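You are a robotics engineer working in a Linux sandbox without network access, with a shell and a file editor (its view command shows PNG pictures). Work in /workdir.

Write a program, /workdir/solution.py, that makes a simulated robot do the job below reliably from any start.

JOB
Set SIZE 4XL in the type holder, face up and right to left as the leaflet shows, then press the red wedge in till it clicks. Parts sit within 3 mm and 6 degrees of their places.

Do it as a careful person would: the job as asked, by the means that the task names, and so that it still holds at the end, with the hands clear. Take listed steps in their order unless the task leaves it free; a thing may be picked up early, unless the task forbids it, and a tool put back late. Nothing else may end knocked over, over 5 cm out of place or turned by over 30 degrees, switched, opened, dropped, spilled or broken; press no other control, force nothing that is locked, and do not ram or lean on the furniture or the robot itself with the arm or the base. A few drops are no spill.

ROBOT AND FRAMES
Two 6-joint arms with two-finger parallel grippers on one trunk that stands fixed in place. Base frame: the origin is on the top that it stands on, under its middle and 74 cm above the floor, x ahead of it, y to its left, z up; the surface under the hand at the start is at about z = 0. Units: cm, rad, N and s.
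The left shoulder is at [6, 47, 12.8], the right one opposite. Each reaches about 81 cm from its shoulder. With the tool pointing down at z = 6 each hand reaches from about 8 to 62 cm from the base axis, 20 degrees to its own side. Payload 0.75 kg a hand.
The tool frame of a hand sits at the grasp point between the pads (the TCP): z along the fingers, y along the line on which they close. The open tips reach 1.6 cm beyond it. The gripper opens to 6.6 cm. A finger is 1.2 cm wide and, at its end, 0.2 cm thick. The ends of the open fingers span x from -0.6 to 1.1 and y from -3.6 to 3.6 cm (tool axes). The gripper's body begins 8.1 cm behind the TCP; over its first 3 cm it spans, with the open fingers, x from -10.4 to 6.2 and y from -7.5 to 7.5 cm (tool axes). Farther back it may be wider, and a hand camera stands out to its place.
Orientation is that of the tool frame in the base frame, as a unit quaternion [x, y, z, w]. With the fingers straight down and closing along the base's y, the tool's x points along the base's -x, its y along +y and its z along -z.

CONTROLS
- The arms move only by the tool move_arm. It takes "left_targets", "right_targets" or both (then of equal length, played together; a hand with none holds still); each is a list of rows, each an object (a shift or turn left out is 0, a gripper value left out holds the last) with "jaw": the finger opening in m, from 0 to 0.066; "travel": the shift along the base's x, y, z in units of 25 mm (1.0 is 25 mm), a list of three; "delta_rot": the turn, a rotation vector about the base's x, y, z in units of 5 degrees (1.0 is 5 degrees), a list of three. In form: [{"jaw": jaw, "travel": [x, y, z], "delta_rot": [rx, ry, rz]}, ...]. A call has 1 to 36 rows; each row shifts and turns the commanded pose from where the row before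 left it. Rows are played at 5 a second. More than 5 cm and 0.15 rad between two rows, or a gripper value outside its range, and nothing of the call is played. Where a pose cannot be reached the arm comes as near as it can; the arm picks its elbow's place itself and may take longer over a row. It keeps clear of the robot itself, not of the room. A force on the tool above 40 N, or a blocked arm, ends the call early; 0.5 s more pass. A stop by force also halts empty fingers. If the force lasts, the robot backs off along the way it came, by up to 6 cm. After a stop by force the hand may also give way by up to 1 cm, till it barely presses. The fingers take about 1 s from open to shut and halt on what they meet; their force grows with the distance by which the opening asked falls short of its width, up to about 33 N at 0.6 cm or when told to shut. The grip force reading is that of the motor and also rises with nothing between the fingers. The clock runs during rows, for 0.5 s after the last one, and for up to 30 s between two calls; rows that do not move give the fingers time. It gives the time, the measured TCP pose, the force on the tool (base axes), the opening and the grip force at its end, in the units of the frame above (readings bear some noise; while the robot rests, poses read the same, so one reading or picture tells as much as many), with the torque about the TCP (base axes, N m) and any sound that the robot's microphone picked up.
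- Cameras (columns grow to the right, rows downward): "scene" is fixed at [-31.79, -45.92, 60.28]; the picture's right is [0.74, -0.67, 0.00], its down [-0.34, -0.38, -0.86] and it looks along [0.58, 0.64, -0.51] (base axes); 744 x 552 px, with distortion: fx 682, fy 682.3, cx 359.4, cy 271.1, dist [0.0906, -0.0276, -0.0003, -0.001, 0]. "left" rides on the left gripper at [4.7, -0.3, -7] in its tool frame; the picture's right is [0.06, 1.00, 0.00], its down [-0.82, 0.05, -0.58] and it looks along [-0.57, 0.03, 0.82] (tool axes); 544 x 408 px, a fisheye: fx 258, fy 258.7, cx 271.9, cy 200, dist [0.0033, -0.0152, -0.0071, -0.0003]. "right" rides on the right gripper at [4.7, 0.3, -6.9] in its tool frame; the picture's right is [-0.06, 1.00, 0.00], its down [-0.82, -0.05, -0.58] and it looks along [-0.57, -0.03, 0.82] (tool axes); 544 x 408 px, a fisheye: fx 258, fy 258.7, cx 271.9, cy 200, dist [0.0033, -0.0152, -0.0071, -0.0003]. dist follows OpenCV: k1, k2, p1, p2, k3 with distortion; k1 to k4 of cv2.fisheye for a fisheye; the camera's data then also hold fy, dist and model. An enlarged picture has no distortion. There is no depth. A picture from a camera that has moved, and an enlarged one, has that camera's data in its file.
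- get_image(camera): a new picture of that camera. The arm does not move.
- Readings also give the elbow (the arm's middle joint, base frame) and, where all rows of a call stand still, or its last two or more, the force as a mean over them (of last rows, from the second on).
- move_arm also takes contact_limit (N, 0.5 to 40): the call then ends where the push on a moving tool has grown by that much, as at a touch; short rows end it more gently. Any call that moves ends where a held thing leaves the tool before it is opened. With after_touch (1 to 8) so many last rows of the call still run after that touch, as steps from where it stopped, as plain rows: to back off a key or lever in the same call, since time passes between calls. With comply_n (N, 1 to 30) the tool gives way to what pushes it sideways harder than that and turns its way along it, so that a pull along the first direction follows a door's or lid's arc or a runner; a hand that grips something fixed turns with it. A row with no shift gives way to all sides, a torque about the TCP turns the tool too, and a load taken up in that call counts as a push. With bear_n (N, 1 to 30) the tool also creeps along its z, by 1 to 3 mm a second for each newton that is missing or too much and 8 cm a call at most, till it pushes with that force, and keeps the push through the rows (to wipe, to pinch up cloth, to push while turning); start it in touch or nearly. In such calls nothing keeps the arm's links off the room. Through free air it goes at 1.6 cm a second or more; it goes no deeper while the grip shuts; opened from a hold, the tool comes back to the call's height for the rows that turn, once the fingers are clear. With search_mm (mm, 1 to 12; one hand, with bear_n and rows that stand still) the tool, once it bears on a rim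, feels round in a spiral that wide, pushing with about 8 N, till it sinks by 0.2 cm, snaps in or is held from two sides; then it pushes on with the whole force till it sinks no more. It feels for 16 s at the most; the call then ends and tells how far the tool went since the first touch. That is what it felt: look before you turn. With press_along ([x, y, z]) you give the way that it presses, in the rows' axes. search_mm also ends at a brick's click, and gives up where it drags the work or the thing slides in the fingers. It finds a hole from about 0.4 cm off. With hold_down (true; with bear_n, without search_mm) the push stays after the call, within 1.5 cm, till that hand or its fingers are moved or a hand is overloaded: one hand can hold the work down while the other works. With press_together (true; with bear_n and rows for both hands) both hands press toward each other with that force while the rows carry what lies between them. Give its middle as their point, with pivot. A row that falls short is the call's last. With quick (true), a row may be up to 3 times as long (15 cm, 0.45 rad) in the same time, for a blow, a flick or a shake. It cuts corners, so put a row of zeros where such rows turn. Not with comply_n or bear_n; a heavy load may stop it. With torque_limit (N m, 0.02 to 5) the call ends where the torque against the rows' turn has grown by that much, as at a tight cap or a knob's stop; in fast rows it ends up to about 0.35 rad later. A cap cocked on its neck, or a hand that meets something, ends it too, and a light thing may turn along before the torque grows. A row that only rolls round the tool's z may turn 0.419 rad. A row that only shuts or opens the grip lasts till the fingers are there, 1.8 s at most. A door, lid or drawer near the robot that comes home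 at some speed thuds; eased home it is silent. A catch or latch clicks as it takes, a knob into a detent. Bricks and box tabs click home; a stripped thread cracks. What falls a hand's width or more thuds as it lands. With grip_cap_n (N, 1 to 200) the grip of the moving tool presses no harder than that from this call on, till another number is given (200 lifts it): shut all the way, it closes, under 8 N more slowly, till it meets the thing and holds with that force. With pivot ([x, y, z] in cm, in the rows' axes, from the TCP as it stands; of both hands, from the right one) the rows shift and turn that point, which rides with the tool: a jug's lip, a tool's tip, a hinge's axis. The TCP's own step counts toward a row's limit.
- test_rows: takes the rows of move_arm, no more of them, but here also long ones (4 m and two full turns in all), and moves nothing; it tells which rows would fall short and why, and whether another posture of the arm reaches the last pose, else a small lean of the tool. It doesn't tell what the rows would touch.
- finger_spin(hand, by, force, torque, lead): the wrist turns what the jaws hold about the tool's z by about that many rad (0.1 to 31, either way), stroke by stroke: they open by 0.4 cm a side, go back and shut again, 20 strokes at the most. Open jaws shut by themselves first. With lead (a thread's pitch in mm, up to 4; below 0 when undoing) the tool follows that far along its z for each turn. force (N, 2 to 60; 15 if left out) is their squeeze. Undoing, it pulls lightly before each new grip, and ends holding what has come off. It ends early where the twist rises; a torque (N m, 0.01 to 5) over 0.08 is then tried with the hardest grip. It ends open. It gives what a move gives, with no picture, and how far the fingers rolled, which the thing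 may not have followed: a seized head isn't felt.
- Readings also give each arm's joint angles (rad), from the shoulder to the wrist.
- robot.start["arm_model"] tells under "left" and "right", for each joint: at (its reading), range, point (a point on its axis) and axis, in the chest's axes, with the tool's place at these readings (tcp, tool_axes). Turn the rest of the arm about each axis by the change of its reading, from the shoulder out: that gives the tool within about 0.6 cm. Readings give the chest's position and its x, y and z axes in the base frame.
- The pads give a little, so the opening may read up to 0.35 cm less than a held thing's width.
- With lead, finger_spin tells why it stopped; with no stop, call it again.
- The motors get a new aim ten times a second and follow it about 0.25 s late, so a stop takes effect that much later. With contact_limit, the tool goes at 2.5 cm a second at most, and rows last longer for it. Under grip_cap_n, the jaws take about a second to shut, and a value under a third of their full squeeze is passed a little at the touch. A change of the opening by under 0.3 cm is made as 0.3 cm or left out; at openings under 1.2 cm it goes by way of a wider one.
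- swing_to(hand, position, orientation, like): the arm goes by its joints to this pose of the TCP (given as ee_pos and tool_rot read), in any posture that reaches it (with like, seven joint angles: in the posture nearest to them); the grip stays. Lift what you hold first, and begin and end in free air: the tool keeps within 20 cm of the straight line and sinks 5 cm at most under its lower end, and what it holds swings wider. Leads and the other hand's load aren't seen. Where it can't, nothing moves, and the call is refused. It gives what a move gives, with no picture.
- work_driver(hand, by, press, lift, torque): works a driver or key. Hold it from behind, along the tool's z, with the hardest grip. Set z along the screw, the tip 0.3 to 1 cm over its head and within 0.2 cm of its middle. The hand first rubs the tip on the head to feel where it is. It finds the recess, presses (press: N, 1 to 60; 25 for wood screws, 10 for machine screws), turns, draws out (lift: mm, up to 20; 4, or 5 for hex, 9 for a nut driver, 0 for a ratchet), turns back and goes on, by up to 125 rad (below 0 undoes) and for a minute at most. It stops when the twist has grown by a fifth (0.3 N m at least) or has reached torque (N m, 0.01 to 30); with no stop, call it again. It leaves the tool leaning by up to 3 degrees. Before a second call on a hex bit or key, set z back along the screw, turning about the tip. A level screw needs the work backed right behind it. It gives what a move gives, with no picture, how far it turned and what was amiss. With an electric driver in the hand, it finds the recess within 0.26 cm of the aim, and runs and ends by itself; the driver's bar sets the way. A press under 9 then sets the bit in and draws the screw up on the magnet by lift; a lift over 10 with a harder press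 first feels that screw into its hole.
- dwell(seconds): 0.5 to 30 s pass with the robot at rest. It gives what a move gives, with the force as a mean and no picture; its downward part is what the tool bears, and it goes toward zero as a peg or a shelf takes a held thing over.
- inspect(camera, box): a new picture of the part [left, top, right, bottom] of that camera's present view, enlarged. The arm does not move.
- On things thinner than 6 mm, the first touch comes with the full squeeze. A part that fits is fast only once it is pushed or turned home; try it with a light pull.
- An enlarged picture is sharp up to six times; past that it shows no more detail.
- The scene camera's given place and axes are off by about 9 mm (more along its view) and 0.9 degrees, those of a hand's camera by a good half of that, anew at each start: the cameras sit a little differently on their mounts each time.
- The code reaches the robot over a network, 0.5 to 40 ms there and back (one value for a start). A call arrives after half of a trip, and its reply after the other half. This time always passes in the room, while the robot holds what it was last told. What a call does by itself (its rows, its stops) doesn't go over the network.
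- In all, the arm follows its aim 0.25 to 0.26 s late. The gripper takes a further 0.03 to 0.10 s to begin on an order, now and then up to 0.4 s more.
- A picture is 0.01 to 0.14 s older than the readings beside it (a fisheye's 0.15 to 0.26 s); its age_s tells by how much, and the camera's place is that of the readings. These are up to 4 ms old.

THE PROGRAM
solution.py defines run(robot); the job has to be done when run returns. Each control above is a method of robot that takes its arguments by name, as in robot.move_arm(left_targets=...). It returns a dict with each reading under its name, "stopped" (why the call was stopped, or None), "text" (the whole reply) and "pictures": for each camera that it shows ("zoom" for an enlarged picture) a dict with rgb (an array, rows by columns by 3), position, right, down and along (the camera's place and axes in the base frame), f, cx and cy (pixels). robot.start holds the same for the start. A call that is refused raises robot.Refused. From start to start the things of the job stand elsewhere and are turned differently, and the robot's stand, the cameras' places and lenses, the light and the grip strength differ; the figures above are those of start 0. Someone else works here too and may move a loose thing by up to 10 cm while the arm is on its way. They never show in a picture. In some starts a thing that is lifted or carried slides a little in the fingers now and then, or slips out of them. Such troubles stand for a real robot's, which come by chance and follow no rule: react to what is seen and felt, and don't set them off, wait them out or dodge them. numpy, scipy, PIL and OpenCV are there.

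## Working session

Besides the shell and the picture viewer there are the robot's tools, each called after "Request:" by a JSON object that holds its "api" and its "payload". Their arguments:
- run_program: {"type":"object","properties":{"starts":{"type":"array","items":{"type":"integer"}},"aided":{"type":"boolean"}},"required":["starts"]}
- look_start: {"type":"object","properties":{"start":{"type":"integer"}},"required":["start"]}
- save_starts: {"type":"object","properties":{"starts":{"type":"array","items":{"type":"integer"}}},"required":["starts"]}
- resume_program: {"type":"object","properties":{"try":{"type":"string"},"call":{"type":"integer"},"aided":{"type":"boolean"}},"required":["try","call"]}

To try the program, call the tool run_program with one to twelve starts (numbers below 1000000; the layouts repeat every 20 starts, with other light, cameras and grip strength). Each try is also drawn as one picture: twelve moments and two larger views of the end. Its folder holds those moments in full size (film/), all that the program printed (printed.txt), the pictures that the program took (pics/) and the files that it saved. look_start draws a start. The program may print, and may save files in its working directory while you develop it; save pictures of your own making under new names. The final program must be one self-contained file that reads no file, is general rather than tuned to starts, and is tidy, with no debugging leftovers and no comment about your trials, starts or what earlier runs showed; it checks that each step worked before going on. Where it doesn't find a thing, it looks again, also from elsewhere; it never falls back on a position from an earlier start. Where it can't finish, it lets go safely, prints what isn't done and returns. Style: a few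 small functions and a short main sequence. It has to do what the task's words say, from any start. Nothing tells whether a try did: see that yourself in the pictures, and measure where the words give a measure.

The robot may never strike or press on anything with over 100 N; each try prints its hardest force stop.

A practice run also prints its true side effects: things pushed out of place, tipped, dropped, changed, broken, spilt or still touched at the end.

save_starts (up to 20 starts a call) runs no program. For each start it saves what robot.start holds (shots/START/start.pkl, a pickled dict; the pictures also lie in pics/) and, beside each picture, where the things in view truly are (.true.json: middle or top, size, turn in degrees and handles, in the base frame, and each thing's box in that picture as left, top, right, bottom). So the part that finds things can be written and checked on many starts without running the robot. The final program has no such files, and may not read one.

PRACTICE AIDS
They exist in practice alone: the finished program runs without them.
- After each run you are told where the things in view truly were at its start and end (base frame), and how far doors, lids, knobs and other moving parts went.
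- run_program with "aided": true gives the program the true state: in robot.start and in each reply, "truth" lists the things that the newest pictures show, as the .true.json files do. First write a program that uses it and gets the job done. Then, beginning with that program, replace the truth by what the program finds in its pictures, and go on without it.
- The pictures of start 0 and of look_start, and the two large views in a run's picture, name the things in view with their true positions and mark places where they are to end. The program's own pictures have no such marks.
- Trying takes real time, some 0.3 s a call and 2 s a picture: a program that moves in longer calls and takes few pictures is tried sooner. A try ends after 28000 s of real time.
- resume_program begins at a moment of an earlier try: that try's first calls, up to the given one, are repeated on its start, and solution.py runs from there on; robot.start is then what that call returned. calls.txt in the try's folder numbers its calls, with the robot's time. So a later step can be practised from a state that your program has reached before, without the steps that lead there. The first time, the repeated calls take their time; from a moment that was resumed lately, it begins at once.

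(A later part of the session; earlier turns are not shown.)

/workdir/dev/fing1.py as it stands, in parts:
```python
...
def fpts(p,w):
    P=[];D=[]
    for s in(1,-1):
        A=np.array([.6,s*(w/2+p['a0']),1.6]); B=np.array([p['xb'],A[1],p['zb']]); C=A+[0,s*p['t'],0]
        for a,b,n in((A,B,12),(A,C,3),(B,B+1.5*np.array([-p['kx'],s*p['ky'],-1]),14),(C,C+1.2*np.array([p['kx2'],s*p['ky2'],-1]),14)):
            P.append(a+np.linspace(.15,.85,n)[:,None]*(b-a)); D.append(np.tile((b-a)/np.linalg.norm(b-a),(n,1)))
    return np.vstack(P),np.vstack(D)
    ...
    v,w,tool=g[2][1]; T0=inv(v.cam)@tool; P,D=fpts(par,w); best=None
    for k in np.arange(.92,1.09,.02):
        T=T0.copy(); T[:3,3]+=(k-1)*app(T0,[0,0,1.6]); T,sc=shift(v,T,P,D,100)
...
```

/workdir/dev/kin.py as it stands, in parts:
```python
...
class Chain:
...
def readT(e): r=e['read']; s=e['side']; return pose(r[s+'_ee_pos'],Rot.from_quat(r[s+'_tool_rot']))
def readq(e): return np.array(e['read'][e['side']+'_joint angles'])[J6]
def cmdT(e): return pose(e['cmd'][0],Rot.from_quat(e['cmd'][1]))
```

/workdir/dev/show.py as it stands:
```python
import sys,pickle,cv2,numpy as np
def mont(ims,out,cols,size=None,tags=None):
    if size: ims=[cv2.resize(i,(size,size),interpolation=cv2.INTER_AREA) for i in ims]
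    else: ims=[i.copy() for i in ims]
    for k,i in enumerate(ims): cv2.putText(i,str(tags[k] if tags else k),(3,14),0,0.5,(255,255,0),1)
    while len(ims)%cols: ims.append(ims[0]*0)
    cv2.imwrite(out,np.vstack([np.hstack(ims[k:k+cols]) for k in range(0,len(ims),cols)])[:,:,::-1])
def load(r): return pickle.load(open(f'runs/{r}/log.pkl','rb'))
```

View /workdir/dev/a.png

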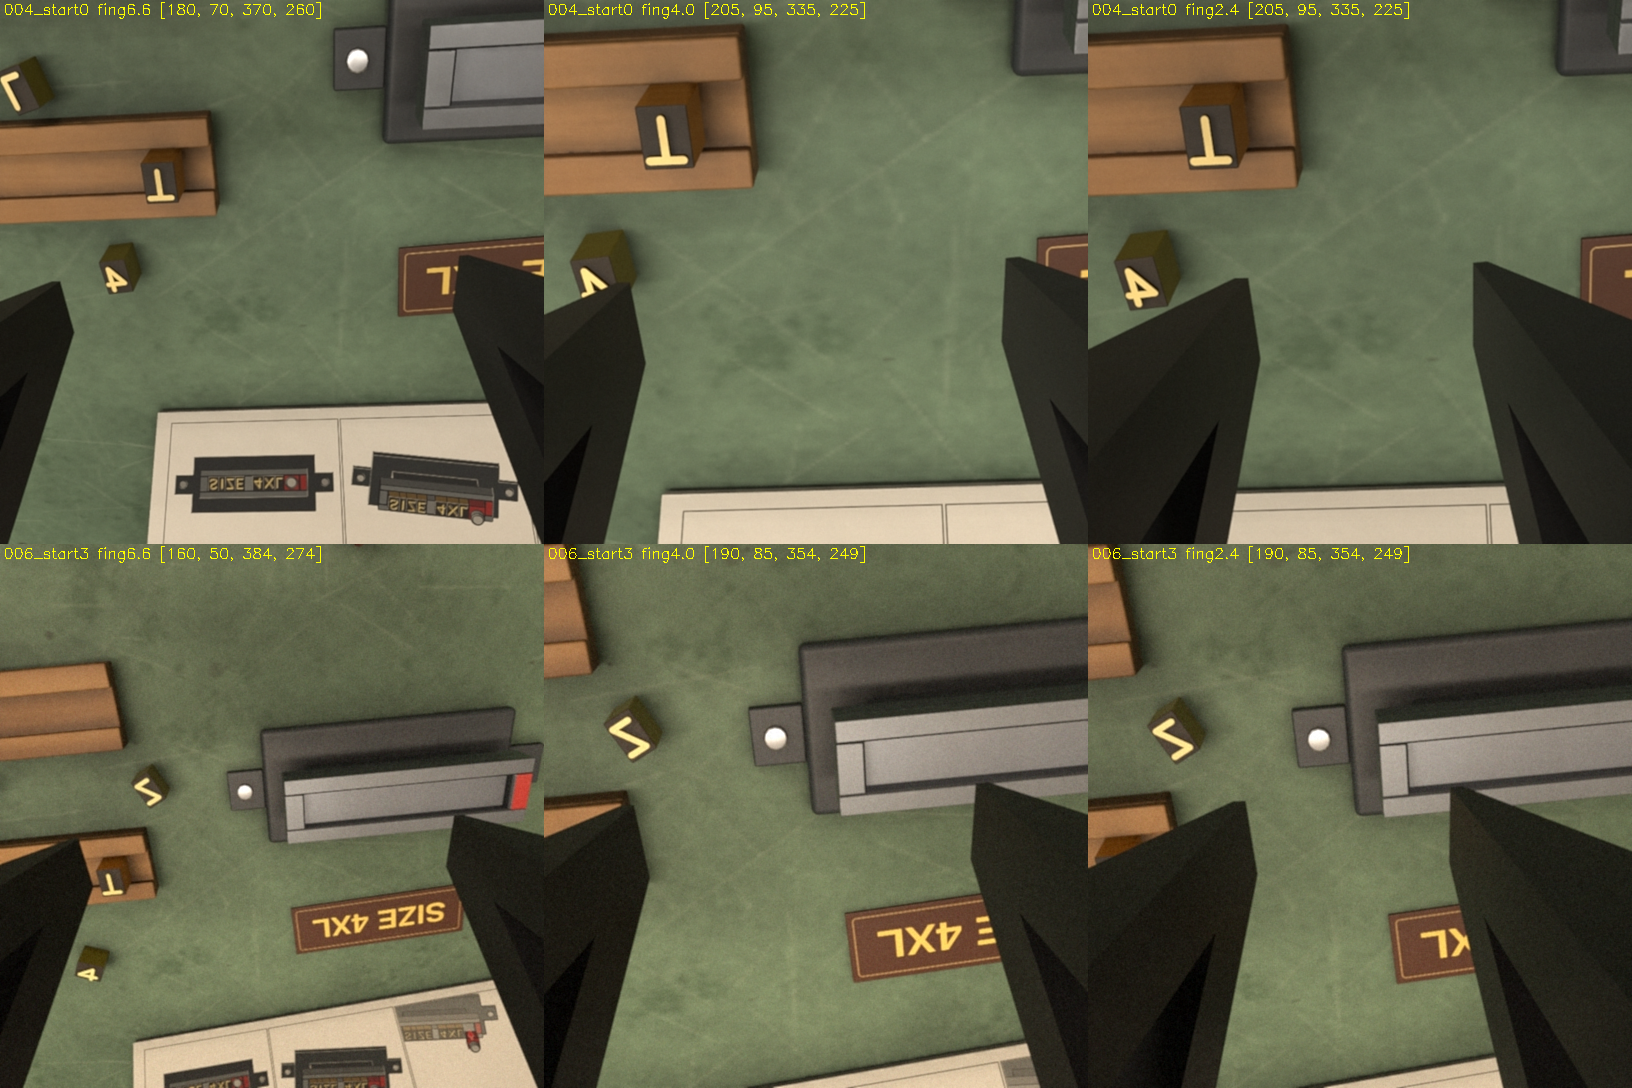

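```bash
cd /workdir; export OMP_NUM_THREADS=1; sed -i 's/np.arange(.92,1.09,.02)/np.arange(.8,1.25,.02)/; s/^par=dict.*/par=dict(t=.2,a0=0,kx=.15,ky=0.0,kx2=.2,ky2=.45,xb=-.6,zb=1.6)/' dev/fing1.py; time python dev/fing1.py
```

```text
004_start0 left 0.552345027094302 [6.59, 4.0, 2.39]
004_start0 right 0.5908632393342903 [6.59, 4.0, 2.39]
006_start3 left 0.626860450295841 [6.6, 4.0, 2.41]
006_start3 right 0.6235294117647059 [6.6, 4.0, 2.41]
006_start14 left 0.6303407535996548 [6.59, 4.0, 2.41]
006_start14 right 0.6263288316272554 [6.59, 4.0, 2.41]
006_start5 left 0.648822828780773 [6.59, 3.99, 2.39]
006_start5 right 0.6283106186810662 [6.59, 3.99, 2.39]
006_start8 left 0.6113667155421058 [6.6, 4.0, 2.4]
006_start8 right 0.6339412782250381 [6.6, 4.0, 2.4]
{'t': 0.158, 'a0': -0.008, 'kx': 0.326, 'ky': 0.109, 'kx2': 0.218, 'ky2': 0.403, 'xb': -0.546, 'zb': 1.6} 0.41555163218711244
{'t': 0.156, 'a0': -0.012, 'kx': 0.326, 'ky': 0.094, 'kx2': 0.212, 'ky2': 0.418, 'xb': -0.426, 'zb': 1.6} 0.2882044920785855
{'t': 0.154, 'a0': -0.012, 'kx': 0.321, 'ky': 0.092, 'kx2': 0.202, 'ky2': 0.448, 'xb': -0.414, 'zb': 1.6} 0.21264581126035756
{'t': 0.154, 'a0': -0.011, 'kx': 0.324, 'ky': 0.09, 'kx2': 0.192, 'ky2': 0.469, 'xb': -0.407, 'zb': 1.6} 0.19953018929216446
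{'t': 0.154, 'a0': -0.012, 'kx': 0.329, 'ky': 0.091, 'kx2': 0.19, 'ky2': 0.473, 'xb': -0.403, 'zb': 1.6} 0.182104851401739
004_start0 left [ 1.016 -0.738 -0.353] [-0.021 -2.9    4.081]
004_start0 right [-0.52  -0.196  1.098] [-0.143 -0.001 -0.501]
006_start3 left [ 0.738 -0.013  0.101] [-0.127  0.349  0.145]
006_start3 right [ 0.579 -0.19  -0.387] [ 0.118 -6.418 -0.08 ]
006_start14 left [-0.289  0.428  0.273] [-0.076 -0.125 -0.041]
006_start14 right [0.589 0.409 0.119] [-0.156 -0.419 -0.19 ]
006_start5 left [-0.302 -0.079  0.39 ] [0.166 0.151 0.636]
006_start5 right [ 0.34   0.194 -0.533] [0.218 0.308 0.019]
006_start8 left [-0.672  0.046  2.161] [-1.648  0.779 -0.705]
006_start8 right [ 1.123 -0.355  0.143] [ 0.125 -1.422 -3.081]
real	0m22.545s
user	0m21.482s
sys	0m0.784s
```

View /workdir/dev/a.png

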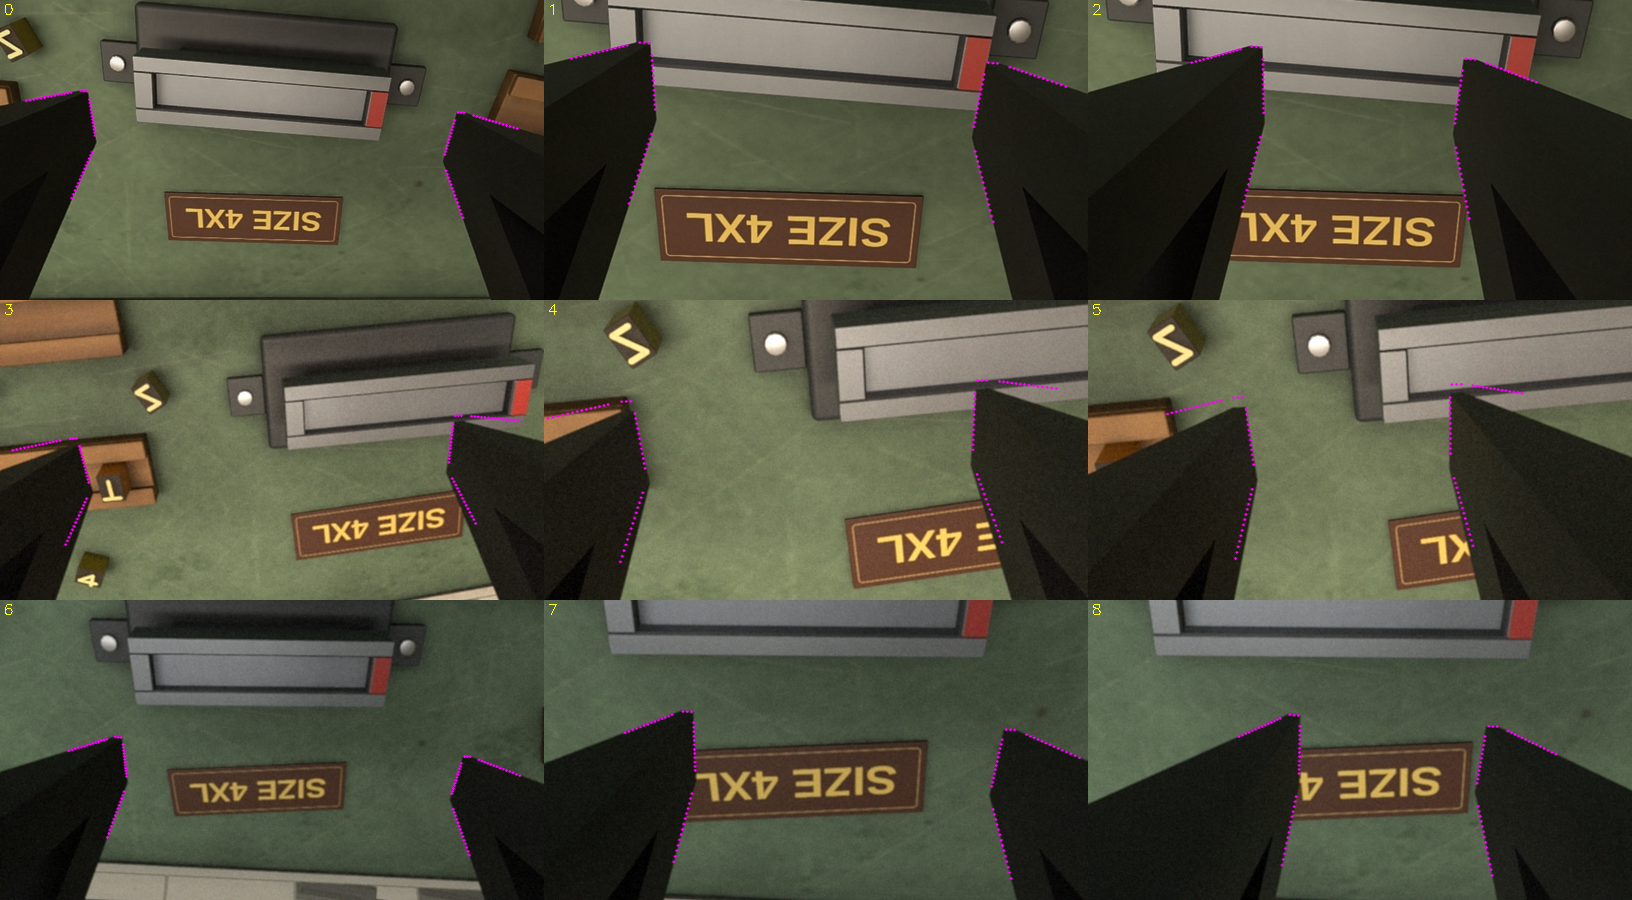

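```bash
cd /workdir; export OMP_NUM_THREADS=1; sed -i 's/^par=dict.*/par=dict(t=.155,a0=-.01,kx=.33,ky=0.09,kx2=.19,ky2=.47,xb=-.5,zb=1.6)/; s/A=np.array(\[.6,/A=np.array([.5,/' dev/fing1.py; python dev/fing1.py | tail -12
cat > /tmp/a.py <<'E'
import sys; sys.path.insert(0,'dev')
from show import *; from kin import *
np.set_printoptions(linewidth=200,suppress=True,precision=1)
st=pickle.load(open('shots/0/start.pkl','rb'))
L=load('005_start0'); C={s:Chain(st,s) for s in('left','right')}
prev=None
for e in L[:46]:
    c=C[e['side']]; q=readq(e); qc=c.ik(cmdT(e),q); qr=c.ik(readT(e),q)
    if prev is not None: print(e['tag'],e['cmd'][0],'dcmd',(qc-prev[0])*1e3,'dq',(qr-prev[1])*1e3,'lag',(qc-qr)*1e3)
    prev=(qc,qr)
E
python /tmp/a.py
```

```text
{'t': 0.155, 'a0': -0.011, 'kx': 0.335, 'ky': 0.092, 'kx2': 0.195, 'ky2': 0.458, 'xb': -0.499, 'zb': 1.6} 0.18258893496060546
{'t': 0.155, 'a0': -0.011, 'kx': 0.335, 'ky': 0.092, 'kx2': 0.194, 'ky2': 0.459, 'xb': -0.499, 'zb': 1.6} 0.18257068252946676
004_start0 left [ 0.753 -0.721 -0.382] [0.54  0.032 0.588]
004_start0 right [-0.42  -0.198  1.102] [-0.151 -0.073 -0.507]
006_start3 left [ 0.836 -0.012  0.104] [-0.121  0.337  0.149]
006_start3 right [ 0.395 -0.196 -0.38 ] [ 0.032  0.082 -0.304]
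006_start14 left [-0.189  0.428  0.278] [-0.078 -0.221 -0.036]
006_start14 right [0.688 0.409 0.123] [-0.154 -0.442 -0.191]
006_start5 left [-0.202 -0.078  0.394] [0.169 0.062 0.64 ]
006_start5 right [ 0.439  0.194 -0.53 ] [0.225 0.25  0.019]
006_start8 left [ 0.53  -0.358 -0.407] [0.463 0.56  0.368]
006_start8 right [ 1.034 -0.368  0.167] [-0.019 -0.037 -0.736]
step0 [28.7  8.  11. ] dcmd [-2.3  2.  -3.1 -0.   1.1 -2.3] dq [-0.8  0.1  0.5 -0.  -0.6 -0.8] lag [  4.   -1.5   1.3 -12.1  -5.    7.1]
step0 [28.9  8.  11. ] dcmd [-2.3  2.  -3.1 -0.   1.1 -2.3] dq [-2.   0.4  1.1  2.  -2.  -2.6] lag [  3.7   0.1  -3.  -14.1  -1.9   7.4]
step0 [29.  8. 11.] dcmd [-2.3  2.  -3.1 -0.   1.1 -2.3] dq [-0.9  3.5 -3.  -3.   4.4 -0.1] lag [  2.4  -1.4  -3.1 -11.1  -5.2   5.2]
step0 [29.1  8.  11. ] dcmd [-2.3  2.  -3.2 -0.   1.1 -2.3] dq [-2.8  2.8 -3.3 -0.   0.6 -2.8] lag [  2.9  -2.2  -2.9 -11.1  -4.6   5.8]
step0 [29.2  8.  11. ] dcmd [-2.3  2.  -3.2 -0.   1.1 -2.3] dq [-1.8  0.1  0.1 -0.  -0.2 -1.8] lag [  2.4  -0.3  -6.2 -11.   -3.2   5.3]
step0 [29.1  8.  11. ] dcmd [ 2.3 -2.   3.2  0.  -1.1  2.3] dq [-0.2  0.2 -0.3 -0.   0.1 -0.2] lag [  4.9  -2.5  -2.8 -11.   -4.5   7.7]
step0 [29.  8. 11.] dcmd [ 2.3 -2.   3.2  0.  -1.1  2.3] dq [ 0.2 -1.3  2.  -0.5 -2.7  3.1] lag [  7.   -3.2  -1.6 -10.6  -2.9   6.9]
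step0 [28.9  8.  11. ] dcmd [ 2.3 -2.   3.1  0.  -1.1  2.3] dq [ 0.5 -0.1  0.1  0.  -0.   0.5] lag [  8.8  -5.2   1.4 -10.6  -4.    8.7]
step0 [28.7  8.  11. ] dcmd [ 2.3 -2.   3.1  0.  -1.1  2.3] dq [ 2.5  0.5 -0.7  0.   0.2  2.5] lag [  8.6  -7.6   5.3 -10.6  -5.4   8.5]
step0 [28.6  8.  11. ] dcmd [ 2.3 -2.   3.1  0.  -1.1  2.3] dq [ 3.2  1.5 -1.6  1.   4.   0.1] lag [  7.7 -11.1  10.  -11.6 -10.5  10.7]
step0 [28.5  8.  11. ] dcmd [ 2.3 -2.   3.1  0.  -1.1  2.3] dq [ 0.3 -1.   5.   0.5 -2.1  3. ] lag [  9.7 -12.1   8.  -12.2  -9.4  10. ]
step0 [28.4  8.  11. ] dcmd [ 2.3 -2.   3.1  0.  -1.1  2.3] dq [ 3.7  0.2  2.8  0.6 -1.1  0.7] lag [  8.3 -14.3   8.3 -12.7  -9.4  11.6]
step0 [28.3  8.  11. ] dcmd [ 2.3 -2.   3.   0.  -1.1  2.3] dq [ 2.1 -1.1  1.7  0.1 -0.7  4.9] lag [  8.5 -15.1   9.7 -12.8  -9.9   9. ]
step0 [28.1  8.  11. ] dcmd [ 2.3 -1.9  3.   0.  -1.1  2.3] dq [ 4.1 -0.6  5.5 -1.4 -2.5  4.5] lag [  6.7 -16.5   7.2 -11.4  -8.5   6.9]
step0 [28.  8. 11.] dcmd [ 2.3 -1.9  3.   0.  -1.1  2.3] dq [ 0.4  0.7  6.3  1.6 -1.2 -0.1] lag [  8.6 -19.1   4.  -13.   -8.4   9.3]
step0 [27.9  8.  11. ] dcmd [ 2.3 -1.9  3.   0.  -1.1  2.3] dq [ 3.5 -2.   2.7 -2.4 -2.2  4.2] lag [  7.4 -19.1   4.3 -10.6  -7.2   7.5]
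step0 [27.8  8.  11. ] dcmd [ 2.3 -1.9  3.   0.  -1.   2.3] dq [ 1.4  0.9 -0.7  2.6  1.2  0.7] lag [  8.4 -21.9   7.9 -13.1  -9.5   9.1]
step0 [27.9  8.  11. ] dcmd [-2.3  1.9 -3.  -0.   1.  -2.3] dq [-0.1 -0.3  0.4 -0.  -0.2 -0.1] lag [  6.2 -19.7   4.5 -13.1  -8.3   6.9]
step0 [28.  8. 11.] dcmd [-2.3  1.9 -3.  -0.   1.1 -2.3] dq [ 0.  -0.5  0.4 -2.6 -1.3 -2.1] lag [  3.8 -17.3   1.2 -10.6  -5.9   6.7]
step0 [28.1  8.  11. ] dcmd [-2.3  1.9 -3.  -0.   1.1 -2.3] dq [-2.2  0.3 -0.5 -0.1  0.2 -2.2] lag [  3.6 -15.7  -1.3 -10.5  -5.1   6.5]
step0 [28.3  8.  11. ] dcmd [-2.3  1.9 -3.  -0.   1.1 -2.3] dq [-1.8  0.4 -1.7 -0.   1.3 -1.7] lag [  3.1 -14.2  -2.6 -10.5  -5.3   5.9]
step0 [28.4  8.  11. ] dcmd [-2.3  2.  -3.  -0.   1.1 -2.3] dq [-4.  -0.4 -1.1  1.9  1.  -4.5] lag [  4.8 -11.9  -4.5 -12.4  -5.3   8.1]
step0 [28.5  8.  11. ] dcmd [-2.3  2.  -3.1 -0.   1.1 -2.3] dq [-0.4  0.1 -0.9 -0.   0.8 -0.4] lag [  2.8 -10.   -6.7 -12.4  -4.9   6.2]
step1 [28.5  8.1 11. ] dcmd [-1.3 -3.4  5.3 -0.  -1.9 -1.3] dq [-0.1  0.4 -0.9 -0.   0.5 -0.1] lag [  1.6 -13.8  -0.5 -12.4  -7.4   4.9]
step1 [28.5  8.2 11. ] dcmd [-1.3 -3.4  5.3 -0.  -1.9 -1.3] dq [-4.1 -0.4  1.4 -0.1 -0.9 -4.1] lag [  4.3 -16.8   3.4 -12.3  -8.4   7.6]
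step1 [28.5  8.4 11. ] dcmd [-1.3 -3.4  5.3 -0.  -1.9 -1.3] dq [-0.8 -0.9  2.7 -0.  -1.9 -0.8] lag [  3.7 -19.3   5.9 -12.3  -8.4   7.1]
step1 [28.5  8.5 11. ] dcmd [-1.4 -3.4  5.2 -0.  -1.9 -1.4] dq [ 0.6 -0.4  5.9 -0.9 -1.1  0.8] lag [  1.8 -22.3   5.3 -11.3  -9.1   4.9]
step1 [28.5  8.6 11. ] dcmd [-1.4 -3.4  5.2 -0.  -1.8 -1.4] dq [-4.1 -0.2  4.6  0.4 -2.4 -4.3] lag [  4.6 -25.5   5.9 -11.7  -8.5   7.8]
step1 [28.5  8.7 11. ] dcmd [-1.4 -3.4  5.2 -0.  -1.8 -1.4] dq [ 0.  -2.   2.8  0.  -0.8 -0. ] lag [  3.2 -26.8   8.3 -11.7  -9.6   6.4]
step1 [28.5  8.6 11. ] dcmd [ 1.4  3.4 -5.2  0.   1.8  1.4] dq [-0.1 -0.4  0.2 -0.   0.1 -0.1] lag [  4.7 -23.1   2.9 -11.7  -7.9   7.9]
step1 [28.5  8.5 11. ] dcmd [ 1.4  3.4 -5.2  0.   1.8  1.4] dq [ 0.1 -0.  -1.   0.   1.   0.1] lag [  5.9 -19.7  -1.3 -11.7  -7.1   9.2]
step1 [28.5  8.4 11. ] dcmd [ 1.4  3.4 -5.2  0.   1.9  1.4] dq [ 0.9 -1.4 -0.  -0.4 -0.6  3.9] lag [  6.3 -15.   -6.5 -11.3  -4.7   6.6]
step1 [28.5  8.2 11. ] dcmd [ 1.3  3.4 -5.3  0.   1.9  1.3] dq [-0.3 -1.1  0.4  1.5 -1.6 -0.7] lag [  8.  -10.4 -12.1 -12.8  -1.1   8.7]
step1 [28.5  8.1 11. ] dcmd [ 1.3  3.4 -5.3  0.   1.9  1.3] dq [ 1.7 -0.2 -8.1 -1.5  2.5  2.2] lag [  7.6  -6.8  -9.3 -11.2  -1.7   7.8]
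step1 [28.5  8.  11. ] dcmd [ 1.3  3.4 -5.3  0.   1.9  1.3] dq [-0.6  0.6 -2.3  2.   1.2 -1.1] lag [  9.5  -3.9 -12.4 -13.2  -1.1  10.3]
step1 [28.5  7.9 11. ] dcmd [ 1.3  3.4 -5.3  0.   1.9  1.3] dq [ 0.9  1.9 -7.2 -0.5  3.3  1.1] lag [  9.9  -2.5 -10.5 -12.7  -2.5  10.5]
step1 [28.5  7.8 11. ] dcmd [ 1.3  3.4 -5.4  0.   1.9  1.3] dq [ 2.6 -1.8 -2.4  0.5 -2.1 -0.4] lag [  8.7   2.8 -13.4 -13.2   1.5  12.1]
step1 [28.5  7.6 11. ] dcmd [ 1.3  3.4 -5.4  0.   1.9  1.3] dq [  1.2   6.4 -10.3  -2.    4.4   3.2] lag [  8.8  -0.1  -8.5 -11.2  -0.9  10.3]
step1 [28.5  7.5 11. ] dcmd [ 1.3  3.5 -5.4  0.   2.   1.3] dq [ 0.1  0.3 -0.4  0.   0.2  0.1] lag [ 10.    3.  -13.4 -11.2   0.9  11.4]
step1 [28.5  7.4 11. ] dcmd [ 1.3  3.5 -5.4  0.   2.   1.3] dq [ 3.   6.  -8.3  0.6  4.2  4.3] lag [  8.3   0.5 -10.6 -11.7  -1.4   8.4]
step1 [28.5  7.3 11. ] dcmd [ 1.3  3.5 -5.5  0.   2.   1.3] dq [-0.2  1.1 -3.1  1.4 -0.4 -2. ] lag [  9.8   2.9 -12.9 -13.2   1.   11.7]
step1 [28.5  7.4 11. ] dcmd [-1.3 -3.5  5.5 -0.  -2.  -1.3] dq [ 0. -0.  0.  0. -0. -0.] lag [  8.5  -0.6  -7.4 -13.2  -1.   10.4]
step1 [28.5  7.5 11. ] dcmd [-1.3 -3.5  5.4 -0.  -2.  -1.3] dq [0. 0. 0. 0. 0. 0.] lag [  7.1  -4.   -2.  -13.2  -3.    9.1]
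step1 [28.5  7.6 11. ] dcmd [-1.3 -3.5  5.4 -0.  -2.  -1.3] dq [ 0.5  1.  -0.1 -1.4  1.6  2.3] lag [  5.4  -8.5   3.5 -11.7  -6.5   5.5]
step1 [28.5  7.8 11. ] dcmd [-1.3 -3.4  5.4 -0.  -1.9 -1.3] dq [-0.4 -0.3  4.3  1.  -0.1 -3.5] lag [  4.5 -11.6   4.6 -12.8  -8.3   7.7]
```

```bash
cd /workdir; export OMP_NUM_THREADS=1
cat > /tmp/a.py <<'E'
import sys; sys.path.insert(0,'dev')
from show import *
ims=[];tags=[]
for r in('006_start3','006_start14','006_start5','006_start8'):
    for e in load(r):
        if e['tag'] in('blank type','locking wedge') or (e['tag']=='letter i type' and r=='006_start8'):
            ims.append(e['pic']['rgb']); tags.append(f"{r} {e['tag']}")
mont(ims,'dev/a.png',6,size=280,tags=tags)
ims=[];tags=[]
for s in range(20):
    st=pickle.load(open(f'shots/{s}/start.pkl','rb'))
    ims.append(cv2.resize(st['pictures']['left']['rgb'][:260,100:444],None,fx=.93,fy=.93,interpolation=cv2.INTER_AREA))
mont(ims,'dev/b.png',5)
print(st['arm_model']['left']); print([k for k in st])
E
python /tmp/a.py
```

```text
{'at': [0.90879, 0.32271, 0.0, 1.01177, -0.00017, 1.82317, 0.90373], 'range': [[-3.05433, 3.05433], [-1.81514, 1.22173], [0.0, 0.0], [0.03491, 3.10669], [-3.05433, 3.05433], [-1.8326, 2.19911], [-3.05433, 3.05433]], 'point': [[6.0, 47.0, -4.8], [6.0, 47.0, 0.0], [6.0, 47.0, 0.0], [15.32, 35.04, 26.57], [27.27, 19.71, 31.25], [33.25, 12.04, 33.59], [33.15, 12.17, 23.12]], 'axis': [[0.0, 0.0, -1.0], [0.7887, 0.6148, 0.0], [0.0, 0.0, 0.0], [0.7887, 0.6148, 0.0], [-0.5977, 0.7668, -0.2341], [0.7887, 0.6148, 0.0001], [0.0098, -0.0128, 0.9999]], 'slides': [False, False, False, False, False, False, False], 'tcp': [33.06, 12.29, 13.62], 'tool_axes': [[-1.0, 0.0041, 0.0091], [0.0042, 0.9999, 0.0127], [-0.009, 0.0128, -0.9999]]}
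['stopped', 'text', 'clock', 'left_ee_pos', 'left_tool_rot', 'left_force', 'left_wrist_torque', 'left_width', 'left_gripper_force', 'left_joint angles', 'left_elbow', 'right_ee_pos', 'right_tool_rot', 'right_force', 'right_wrist_torque', 'right_width', 'right_gripper_force', 'right_joint angles', 'right_elbow', 'chest position', 'chest axes', 'pictures', 'arm_model']
```

View /workdir/dev/a.png

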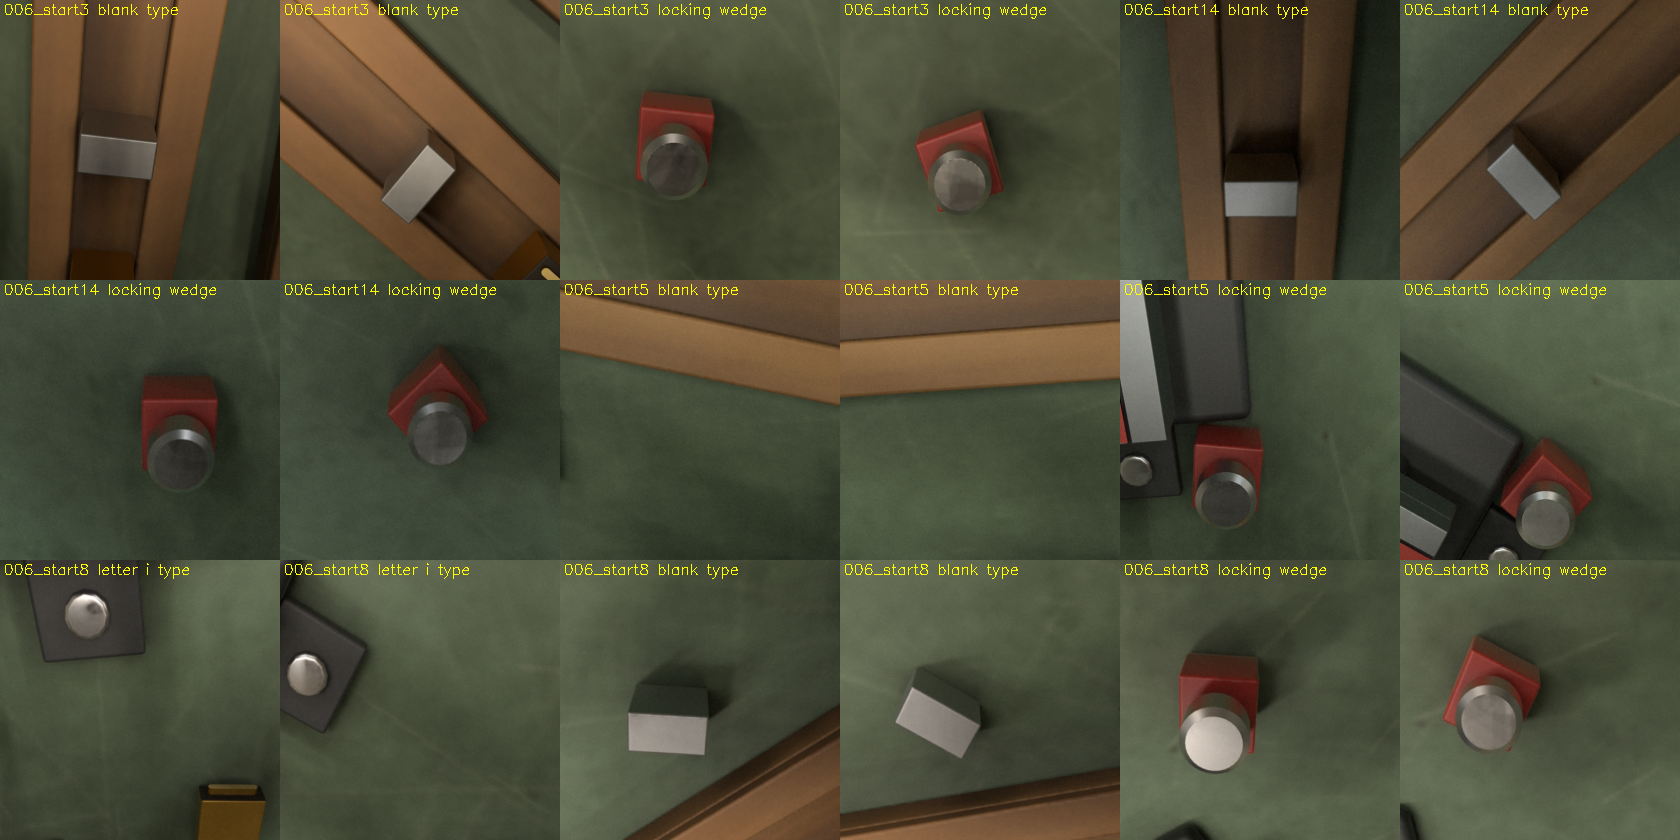

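View /workdir/dev/b.png

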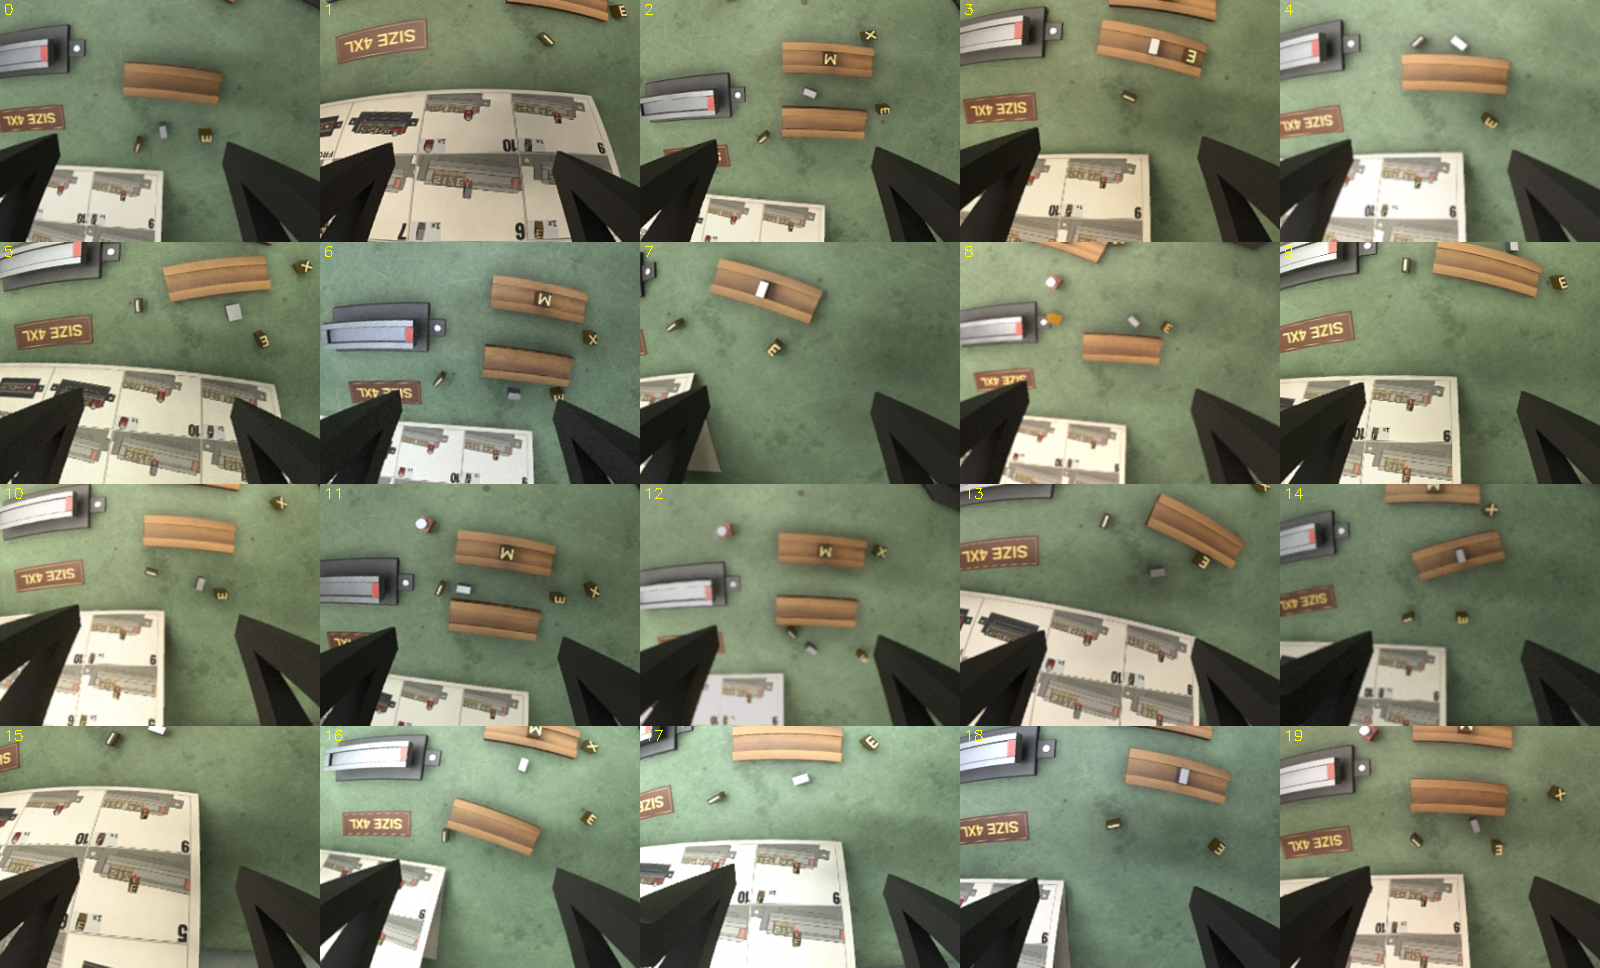

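```bash
mkdir -p /workdir/src; cd /workdir; cat > src/10_geo.py <<'E'
"""Sets SIZE 4XL in the type holder and locks it with the red wedge.

Lengths are in cm, angles in rad unless named otherwise; poses are 4 x 4 matrices.
A part's frame sits at the middle of its foot: x is the letter's up, y runs along
the row, z is up. The holder's frame sits on the table under its middle.
The arms read their pose well only relative to nearby poses, so every fine move
is planned from a picture that the same hand has just taken.
"""
import itertools

import cv2
import numpy as np
from scipy.spatial.transform import Rotation


# ---------------------------------------------------------------- geometry

def pose(place=(0, 0, 0), turn=(0, 0, 0)):
    """Pose from a place and a rotation vector or matrix."""
    turn = np.array(turn, float)
    result = np.eye(4)
    result[:3, :3] = turn if turn.ndim == 2 else cv2.Rodrigues(turn)[0]
    result[:3, 3] = place
    return result


def turned(x=0, y=0, z=0):
    """Pure rotation from a rotation vector in degrees."""
    return pose(turn=np.radians([x, y, z]))


def inverse(frame):
    return pose(-frame[:3, :3].T @ frame[:3, 3], frame[:3, :3].T)


def carry(frame, points):
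    return np.asarray(points, float) @ frame[:3, :3].T + frame[:3, 3]


def offset(start, end):
    """Shift and rotation vector, in the base's axes, that lead from one pose to another."""
    turn = cv2.Rodrigues(end[:3, :3] @ start[:3, :3].T)[0]
    return np.r_[end[:3, 3] - start[:3, 3], turn.ravel()]


def raised(frame, height):
    return pose((0, 0, height)) @ frame


def unit(vectors):
    return vectors / np.linalg.norm(vectors, axis=-1, keepdims=True)


class Trouble(Exception):
    """A step did not work."""

E
cat > src/20_hand.py <<'E'

# ---------------------------------------------------------------- the arms

JOINTS = [0, 1, 3, 4, 5, 6]
FRICTION_PLAY = np.array([3, 10, 8, 1, 4, 2]) / 1000   # how far a joint trails its aim
DOWN = turned(y=180)


class Hand:
    """One arm with its gripper and camera."""

    def __init__(self, robot, side):
        self.robot, self.side = robot, side
        self.sign = 1 if side == "left" else -1
        model = robot.start["arm_model"][side]
        chest = np.array(robot.start["chest position"])
        self.zero = np.array(model["at"])[JOINTS]
        self.limits = np.array(model["range"])[JOINTS]
        self.pivots = np.array(model["point"])[JOINTS] + chest
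        self.axes = unit(np.array(model["axis"])[JOINTS])
        self.zero_tool = pose(model["tcp"] + chest, np.transpose(model["tool_axes"]))
        self.play = np.zeros(6)
        self.mount = np.eye(4)     # correction of the camera's place, in the tool frame
        self.read(robot.start)

    def read(self, reply):
        self.reply = reply
        self.tool = pose(reply[self.side + "_ee_pos"],
                         Rotation.from_quat(reply[self.side + "_tool_rot"]).as_matrix())
        self.width = reply[self.side + "_width"]
        self.joints = self.solve(self.tool, np.array(reply[self.side + "_joint angles"])[JOINTS])

    def forward(self, joints):
        """Tool pose and Jacobian."""
        frame, axes, pivots = np.eye(4), [], []
        for axis, pivot, angle in zip(self.axes, self.pivots, joints - self.zero):
            axes.append(frame[:3, :3] @ axis)
            pivots.append(carry(frame, pivot))
            turn = cv2.Rodrigues(axis * angle)[0]
            frame = frame @ pose(pivot - turn @ pivot, turn)
        frame = frame @ self.zero_tool
        return frame, np.c_[np.cross(axes, frame[:3, 3] - np.array(pivots)), axes].T

    def solve(self, tool, joints):
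        """The joint angles nearest to the given ones that give a tool pose, or come closest."""
        for _ in range(25):
            frame, jacobian = self.forward(joints)
            error = offset(frame, tool)
            if np.abs(error).max() < 1e-4:
                break
            step = np.linalg.solve(jacobian.T @ jacobian + 1e-6 * np.eye(6), jacobian.T @ error)
            joints = joints + step / max(1, np.abs(step).max() / 0.5)
        return joints

    def posture(self, tool):
        """Elbow-up joint angles for a tool pose, or None if it is not well within reach."""
        wrist = carry(tool, (0, 0, -20)) - self.pivots[1]
        if not 20 < np.linalg.norm(wrist) < 58.5:
            return None
        bearing = np.arctan2(wrist[1], wrist[0])
        roll = (np.arctan2(-tool[0, 1], tool[1, 1]) - bearing + np.pi) % (2 * np.pi) - np.pi
        joints = self.solve(tool, np.array([-bearing, 0.2, 1.3, 0, 1.6, roll]))
        joints[5] = (joints[5] + np.pi) % (2 * np.pi) - np.pi
        inside = (joints > self.limits[:, 0] + 0.15) & (joints < self.limits[:, 1] - 0.15)
        reached = np.abs(offset(self.forward(joints)[0], tool)).max() < 0.01
        return joints if inside.all() and reached and abs(joints[3]) < 1.3 else None

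    def follow(self, path, rest=1, **options):
        """Play a list of joint angles, with each joint's aim led by its friction."""
        before, joints, play = self.joints, self.joints, self.play
        aim, rows = self.forward(joints + play)[0], []
        for goal in path:
            play = np.clip(play + 8 * (goal - joints), -FRICTION_PLAY, FRICTION_PLAY)
            joints, last, aim = goal, aim, self.forward(goal + play)[0]
            step = offset(last, aim)
            rows.append({"travel": list(step[:3] / 2.5), "delta_rot": list(np.degrees(step[3:]) / 5)})
        rows += [{"travel": [0, 0, 0]}] * rest
        for first in range(0, len(rows), 36):
            self.read(self.robot.move_arm(**{self.side + "_targets": rows[first:first + 36]}, **options))
            if self.reply["stopped"]:
                break
        stuck = np.clip(joints + play - self.joints, -FRICTION_PLAY, FRICTION_PLAY)
        self.play = np.where(np.abs(self.joints - before) > 0.006, play, stuck)

    def move(self, tool, pace=2.5, **options):
        """Move the TCP along a straight line, by about pace per row."""
        goal = self.solve(tool, self.joints) if np.abs(offset(self.tool, tool)[3:]).max() < 0.3 else self.posture(tool)
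        if goal is None:
            raise Trouble("a pose is out of reach")
        shift = tool[:3, 3] - self.tool[:3, 3]
        count = int(max(np.linalg.norm(shift) / pace, np.abs(goal - self.joints)[3:].sum() / 0.1)) + 1
        path = []
        for share in np.arange(1, count + 1) / count:
            joints = self.joints + share * (goal - self.joints)
            turn = self.forward(joints)[0][:3, :3]
            path.append(self.solve(pose(self.tool[:3, 3] + share * shift, turn), joints))
        self.follow(path, **options)

    def trim(self, tool):
        """One small correction. The wrist, which sticks least, takes over what is too small for the arm."""
        step = self.solve(tool, self.joints) - self.joints
        step[:3] *= np.abs(step[:3]) > (0.004, 0.002, 0.004)
        frame, jacobian = self.forward(self.joints + step)
        level = [0, 1, 5]
        step[3:] += np.linalg.solve(jacobian[level, 3:], offset(frame, tool)[level])
        self.follow([self.joints + step])

    def settle(self, tool, within, tries=8):
        """Correct until the TCP is within the given distances along the tool's axes."""
        for _ in range(tries):
            if (np.abs(carry(inverse(tool), self.tool[:3, 3])) < within).all():
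                return True
            self.trim(tool)
        return False

    def jaw(self, width, rest=1):
        rows = [{"jaw": width / 100}] + [{"travel": [0, 0, 0]}] * rest
        self.read(self.robot.move_arm(**{self.side + "_targets": rows}))

    def picture(self, box):
        reply = self.robot.inspect(camera=self.side, box=[int(edge) for edge in box])
        self.read(reply)
        return View(reply["pictures"]["zoom"], self.tool @ self.mount @ inverse(self.tool), self.tool, self.width)

E
cat > dev/exp1.py <<'E'

import pickle
class View:
    def __init__(s,pic,fix,tool,width): s.pic=pic; s.tool=tool; s.width=width
LOG=[]
def shot(h,box,tag):
    v=h.picture(box); LOG.append(dict(tag=tag,side=h.side,pic=v.pic,tool=v.tool,width=v.width,truth=h.reply.get('truth')))
def run(robot):
    np.set_printoptions(precision=2,suppress=True,linewidth=200)
    T={t['name']:t for t in robot.start['truth']}
    L,R=Hand(robot,'left'),Hand(robot,'right')
    L.move(pose((22,36,24))@DOWN); print(offset(L.tool,pose((22,36,24))@DOWN))
    rng=np.random.default_rng(0)
    for h,o in((R,L),(L,R)):
        if h is L: R.move(pose((22,-32,24))@DOWN)
        for k in range(5):
            goal=pose((rng.uniform(20,30),-h.sign*rng.uniform(-4,0),16))@turned(z=-90*h.sign*(1 if k%2 else -1))@DOWN
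            h.move(raised(goal,4)); h.move(goal,pace=1); s=''
            for i in range(7):
                e=offset(goal,h.tool); s+=' | %.1f %.1f %.1f'%tuple(e[:3]*10); h.trim(goal)
            print(h.side,s,np.degrees(e[3:]))
            s='  down'
            for i in range(6):
                goal=raised(goal,-.2); h.trim(goal); e=offset(goal,h.tool); s+=' | %.1f %.1f %.1f'%tuple(e[:3]*10)
            goal=raised(goal,-1.2); h.move(goal,pace=.3); e=offset(goal,h.tool); s+=' || %.1f %.1f %.1f'%tuple(e[:3]*10)
            print(s)
    print(robot.test_rows(left_targets=[{'travel':[-8,-1,-4]}]))
    L.move(pose((22,36,24))@DOWN)
    R.move(pose((15,-25,18))@turned(z=-30)@DOWN); R.jaw(2.4)
    for a in(-30,15,60):
        R.move(pose((15,-25,18))@turned(z=a)@DOWN)
        c=robot.start['pictures']['scene']; v=(R.tool[:3,3]+[0,0,1]-c['position'])@np.array([c['right'],c['down'],c['along']]).T; u=v[:2]/v[2]*c['f']+[c['cx'],c['cy']]
        robot.inspect(camera='scene',box=[int(u[0]-60),int(u[1]-60),int(u[0]+60),int(u[1]+60)])
E
cat src/10_geo.py src/20_hand.py dev/exp1.py > solution.py; python - <<'E'
import pickle,sys,time,numpy as np
sys.path.insert(0,'/workdir')
from solution import *
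class R: start=pickle.load(open('/workdir/shots/0/start.pkl','rb'))
for s in('left','right'):
    h=Hand(R,s); print(h.joints)
    for a in(0,90,-90,180):
        t=time.time(); print(a,h.posture(pose((25,0,8))@turned(z=a)@DOWN),round(time.time()-t,3))
E
```

```text
[ 6.46510741e-01 -1.48041901e-01  1.63544655e+00  1.53677279e-04
  1.66769467e+00  6.45609582e-01]
0 [1.18642591e+00 5.81090090e-01 1.21273997e+00 7.79119596e-04
 1.34818372e+00 1.18535830e+00] 0.001
90 [1.18644983e+00 5.80449388e-01 1.21385061e+00 4.39610149e-04
 1.34677204e+00 2.75625410e+00] 0.001
-90 [ 1.18676160e+00  5.81136566e-01  1.21265938e+00 -1.82272785e-04
  1.34855039e+00 -3.84888423e-01] 0.001
180 [ 1.18678564e+00  5.80495840e-01  1.21377007e+00 -5.22411404e-04
  1.34713888e+00 -1.95558414e+00] 0.001
[1.09819764e+00 5.83667511e-01 7.03619544e-01 4.85633581e-04
 1.87251329e+00 1.09157782e+00]
0 [1.18645167e+00 5.80908179e-01 1.21268698e+00 7.08794737e-04
 1.34824838e+00 1.18553694e+00] 0.002
90 [ 1.18667100e+00  5.81068981e-01  1.21240828e+00 -3.32182146e-04
  1.34884103e+00 -3.84821993e-01] 0.003
-90 [1.18653459e+00 5.80489479e-01 1.21341189e+00 2.25569839e-04
 1.34692317e+00 2.75651091e+00] 0.003
180 [ 1.18675645e+00  5.80648981e-01  1.21313581e+00 -8.22334436e-04
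  1.34751476e+00 -1.95541165e+00] 0.002
```

```bash
cd /workdir; python - <<'E'
import re
s=open('src/20_hand.py').read()
s=s.replace("np.array([-bearing, 0.2, 1.3, 0, 1.6, roll])","np.array([-self.sign * bearing, 0.2, 1.3, 0, 1.6, self.sign * roll])")
open('src/20_hand.py','w').write(s)
E
cat src/10_geo.py src/20_hand.py dev/exp1.py > solution.py
```

```text
(no output)
```

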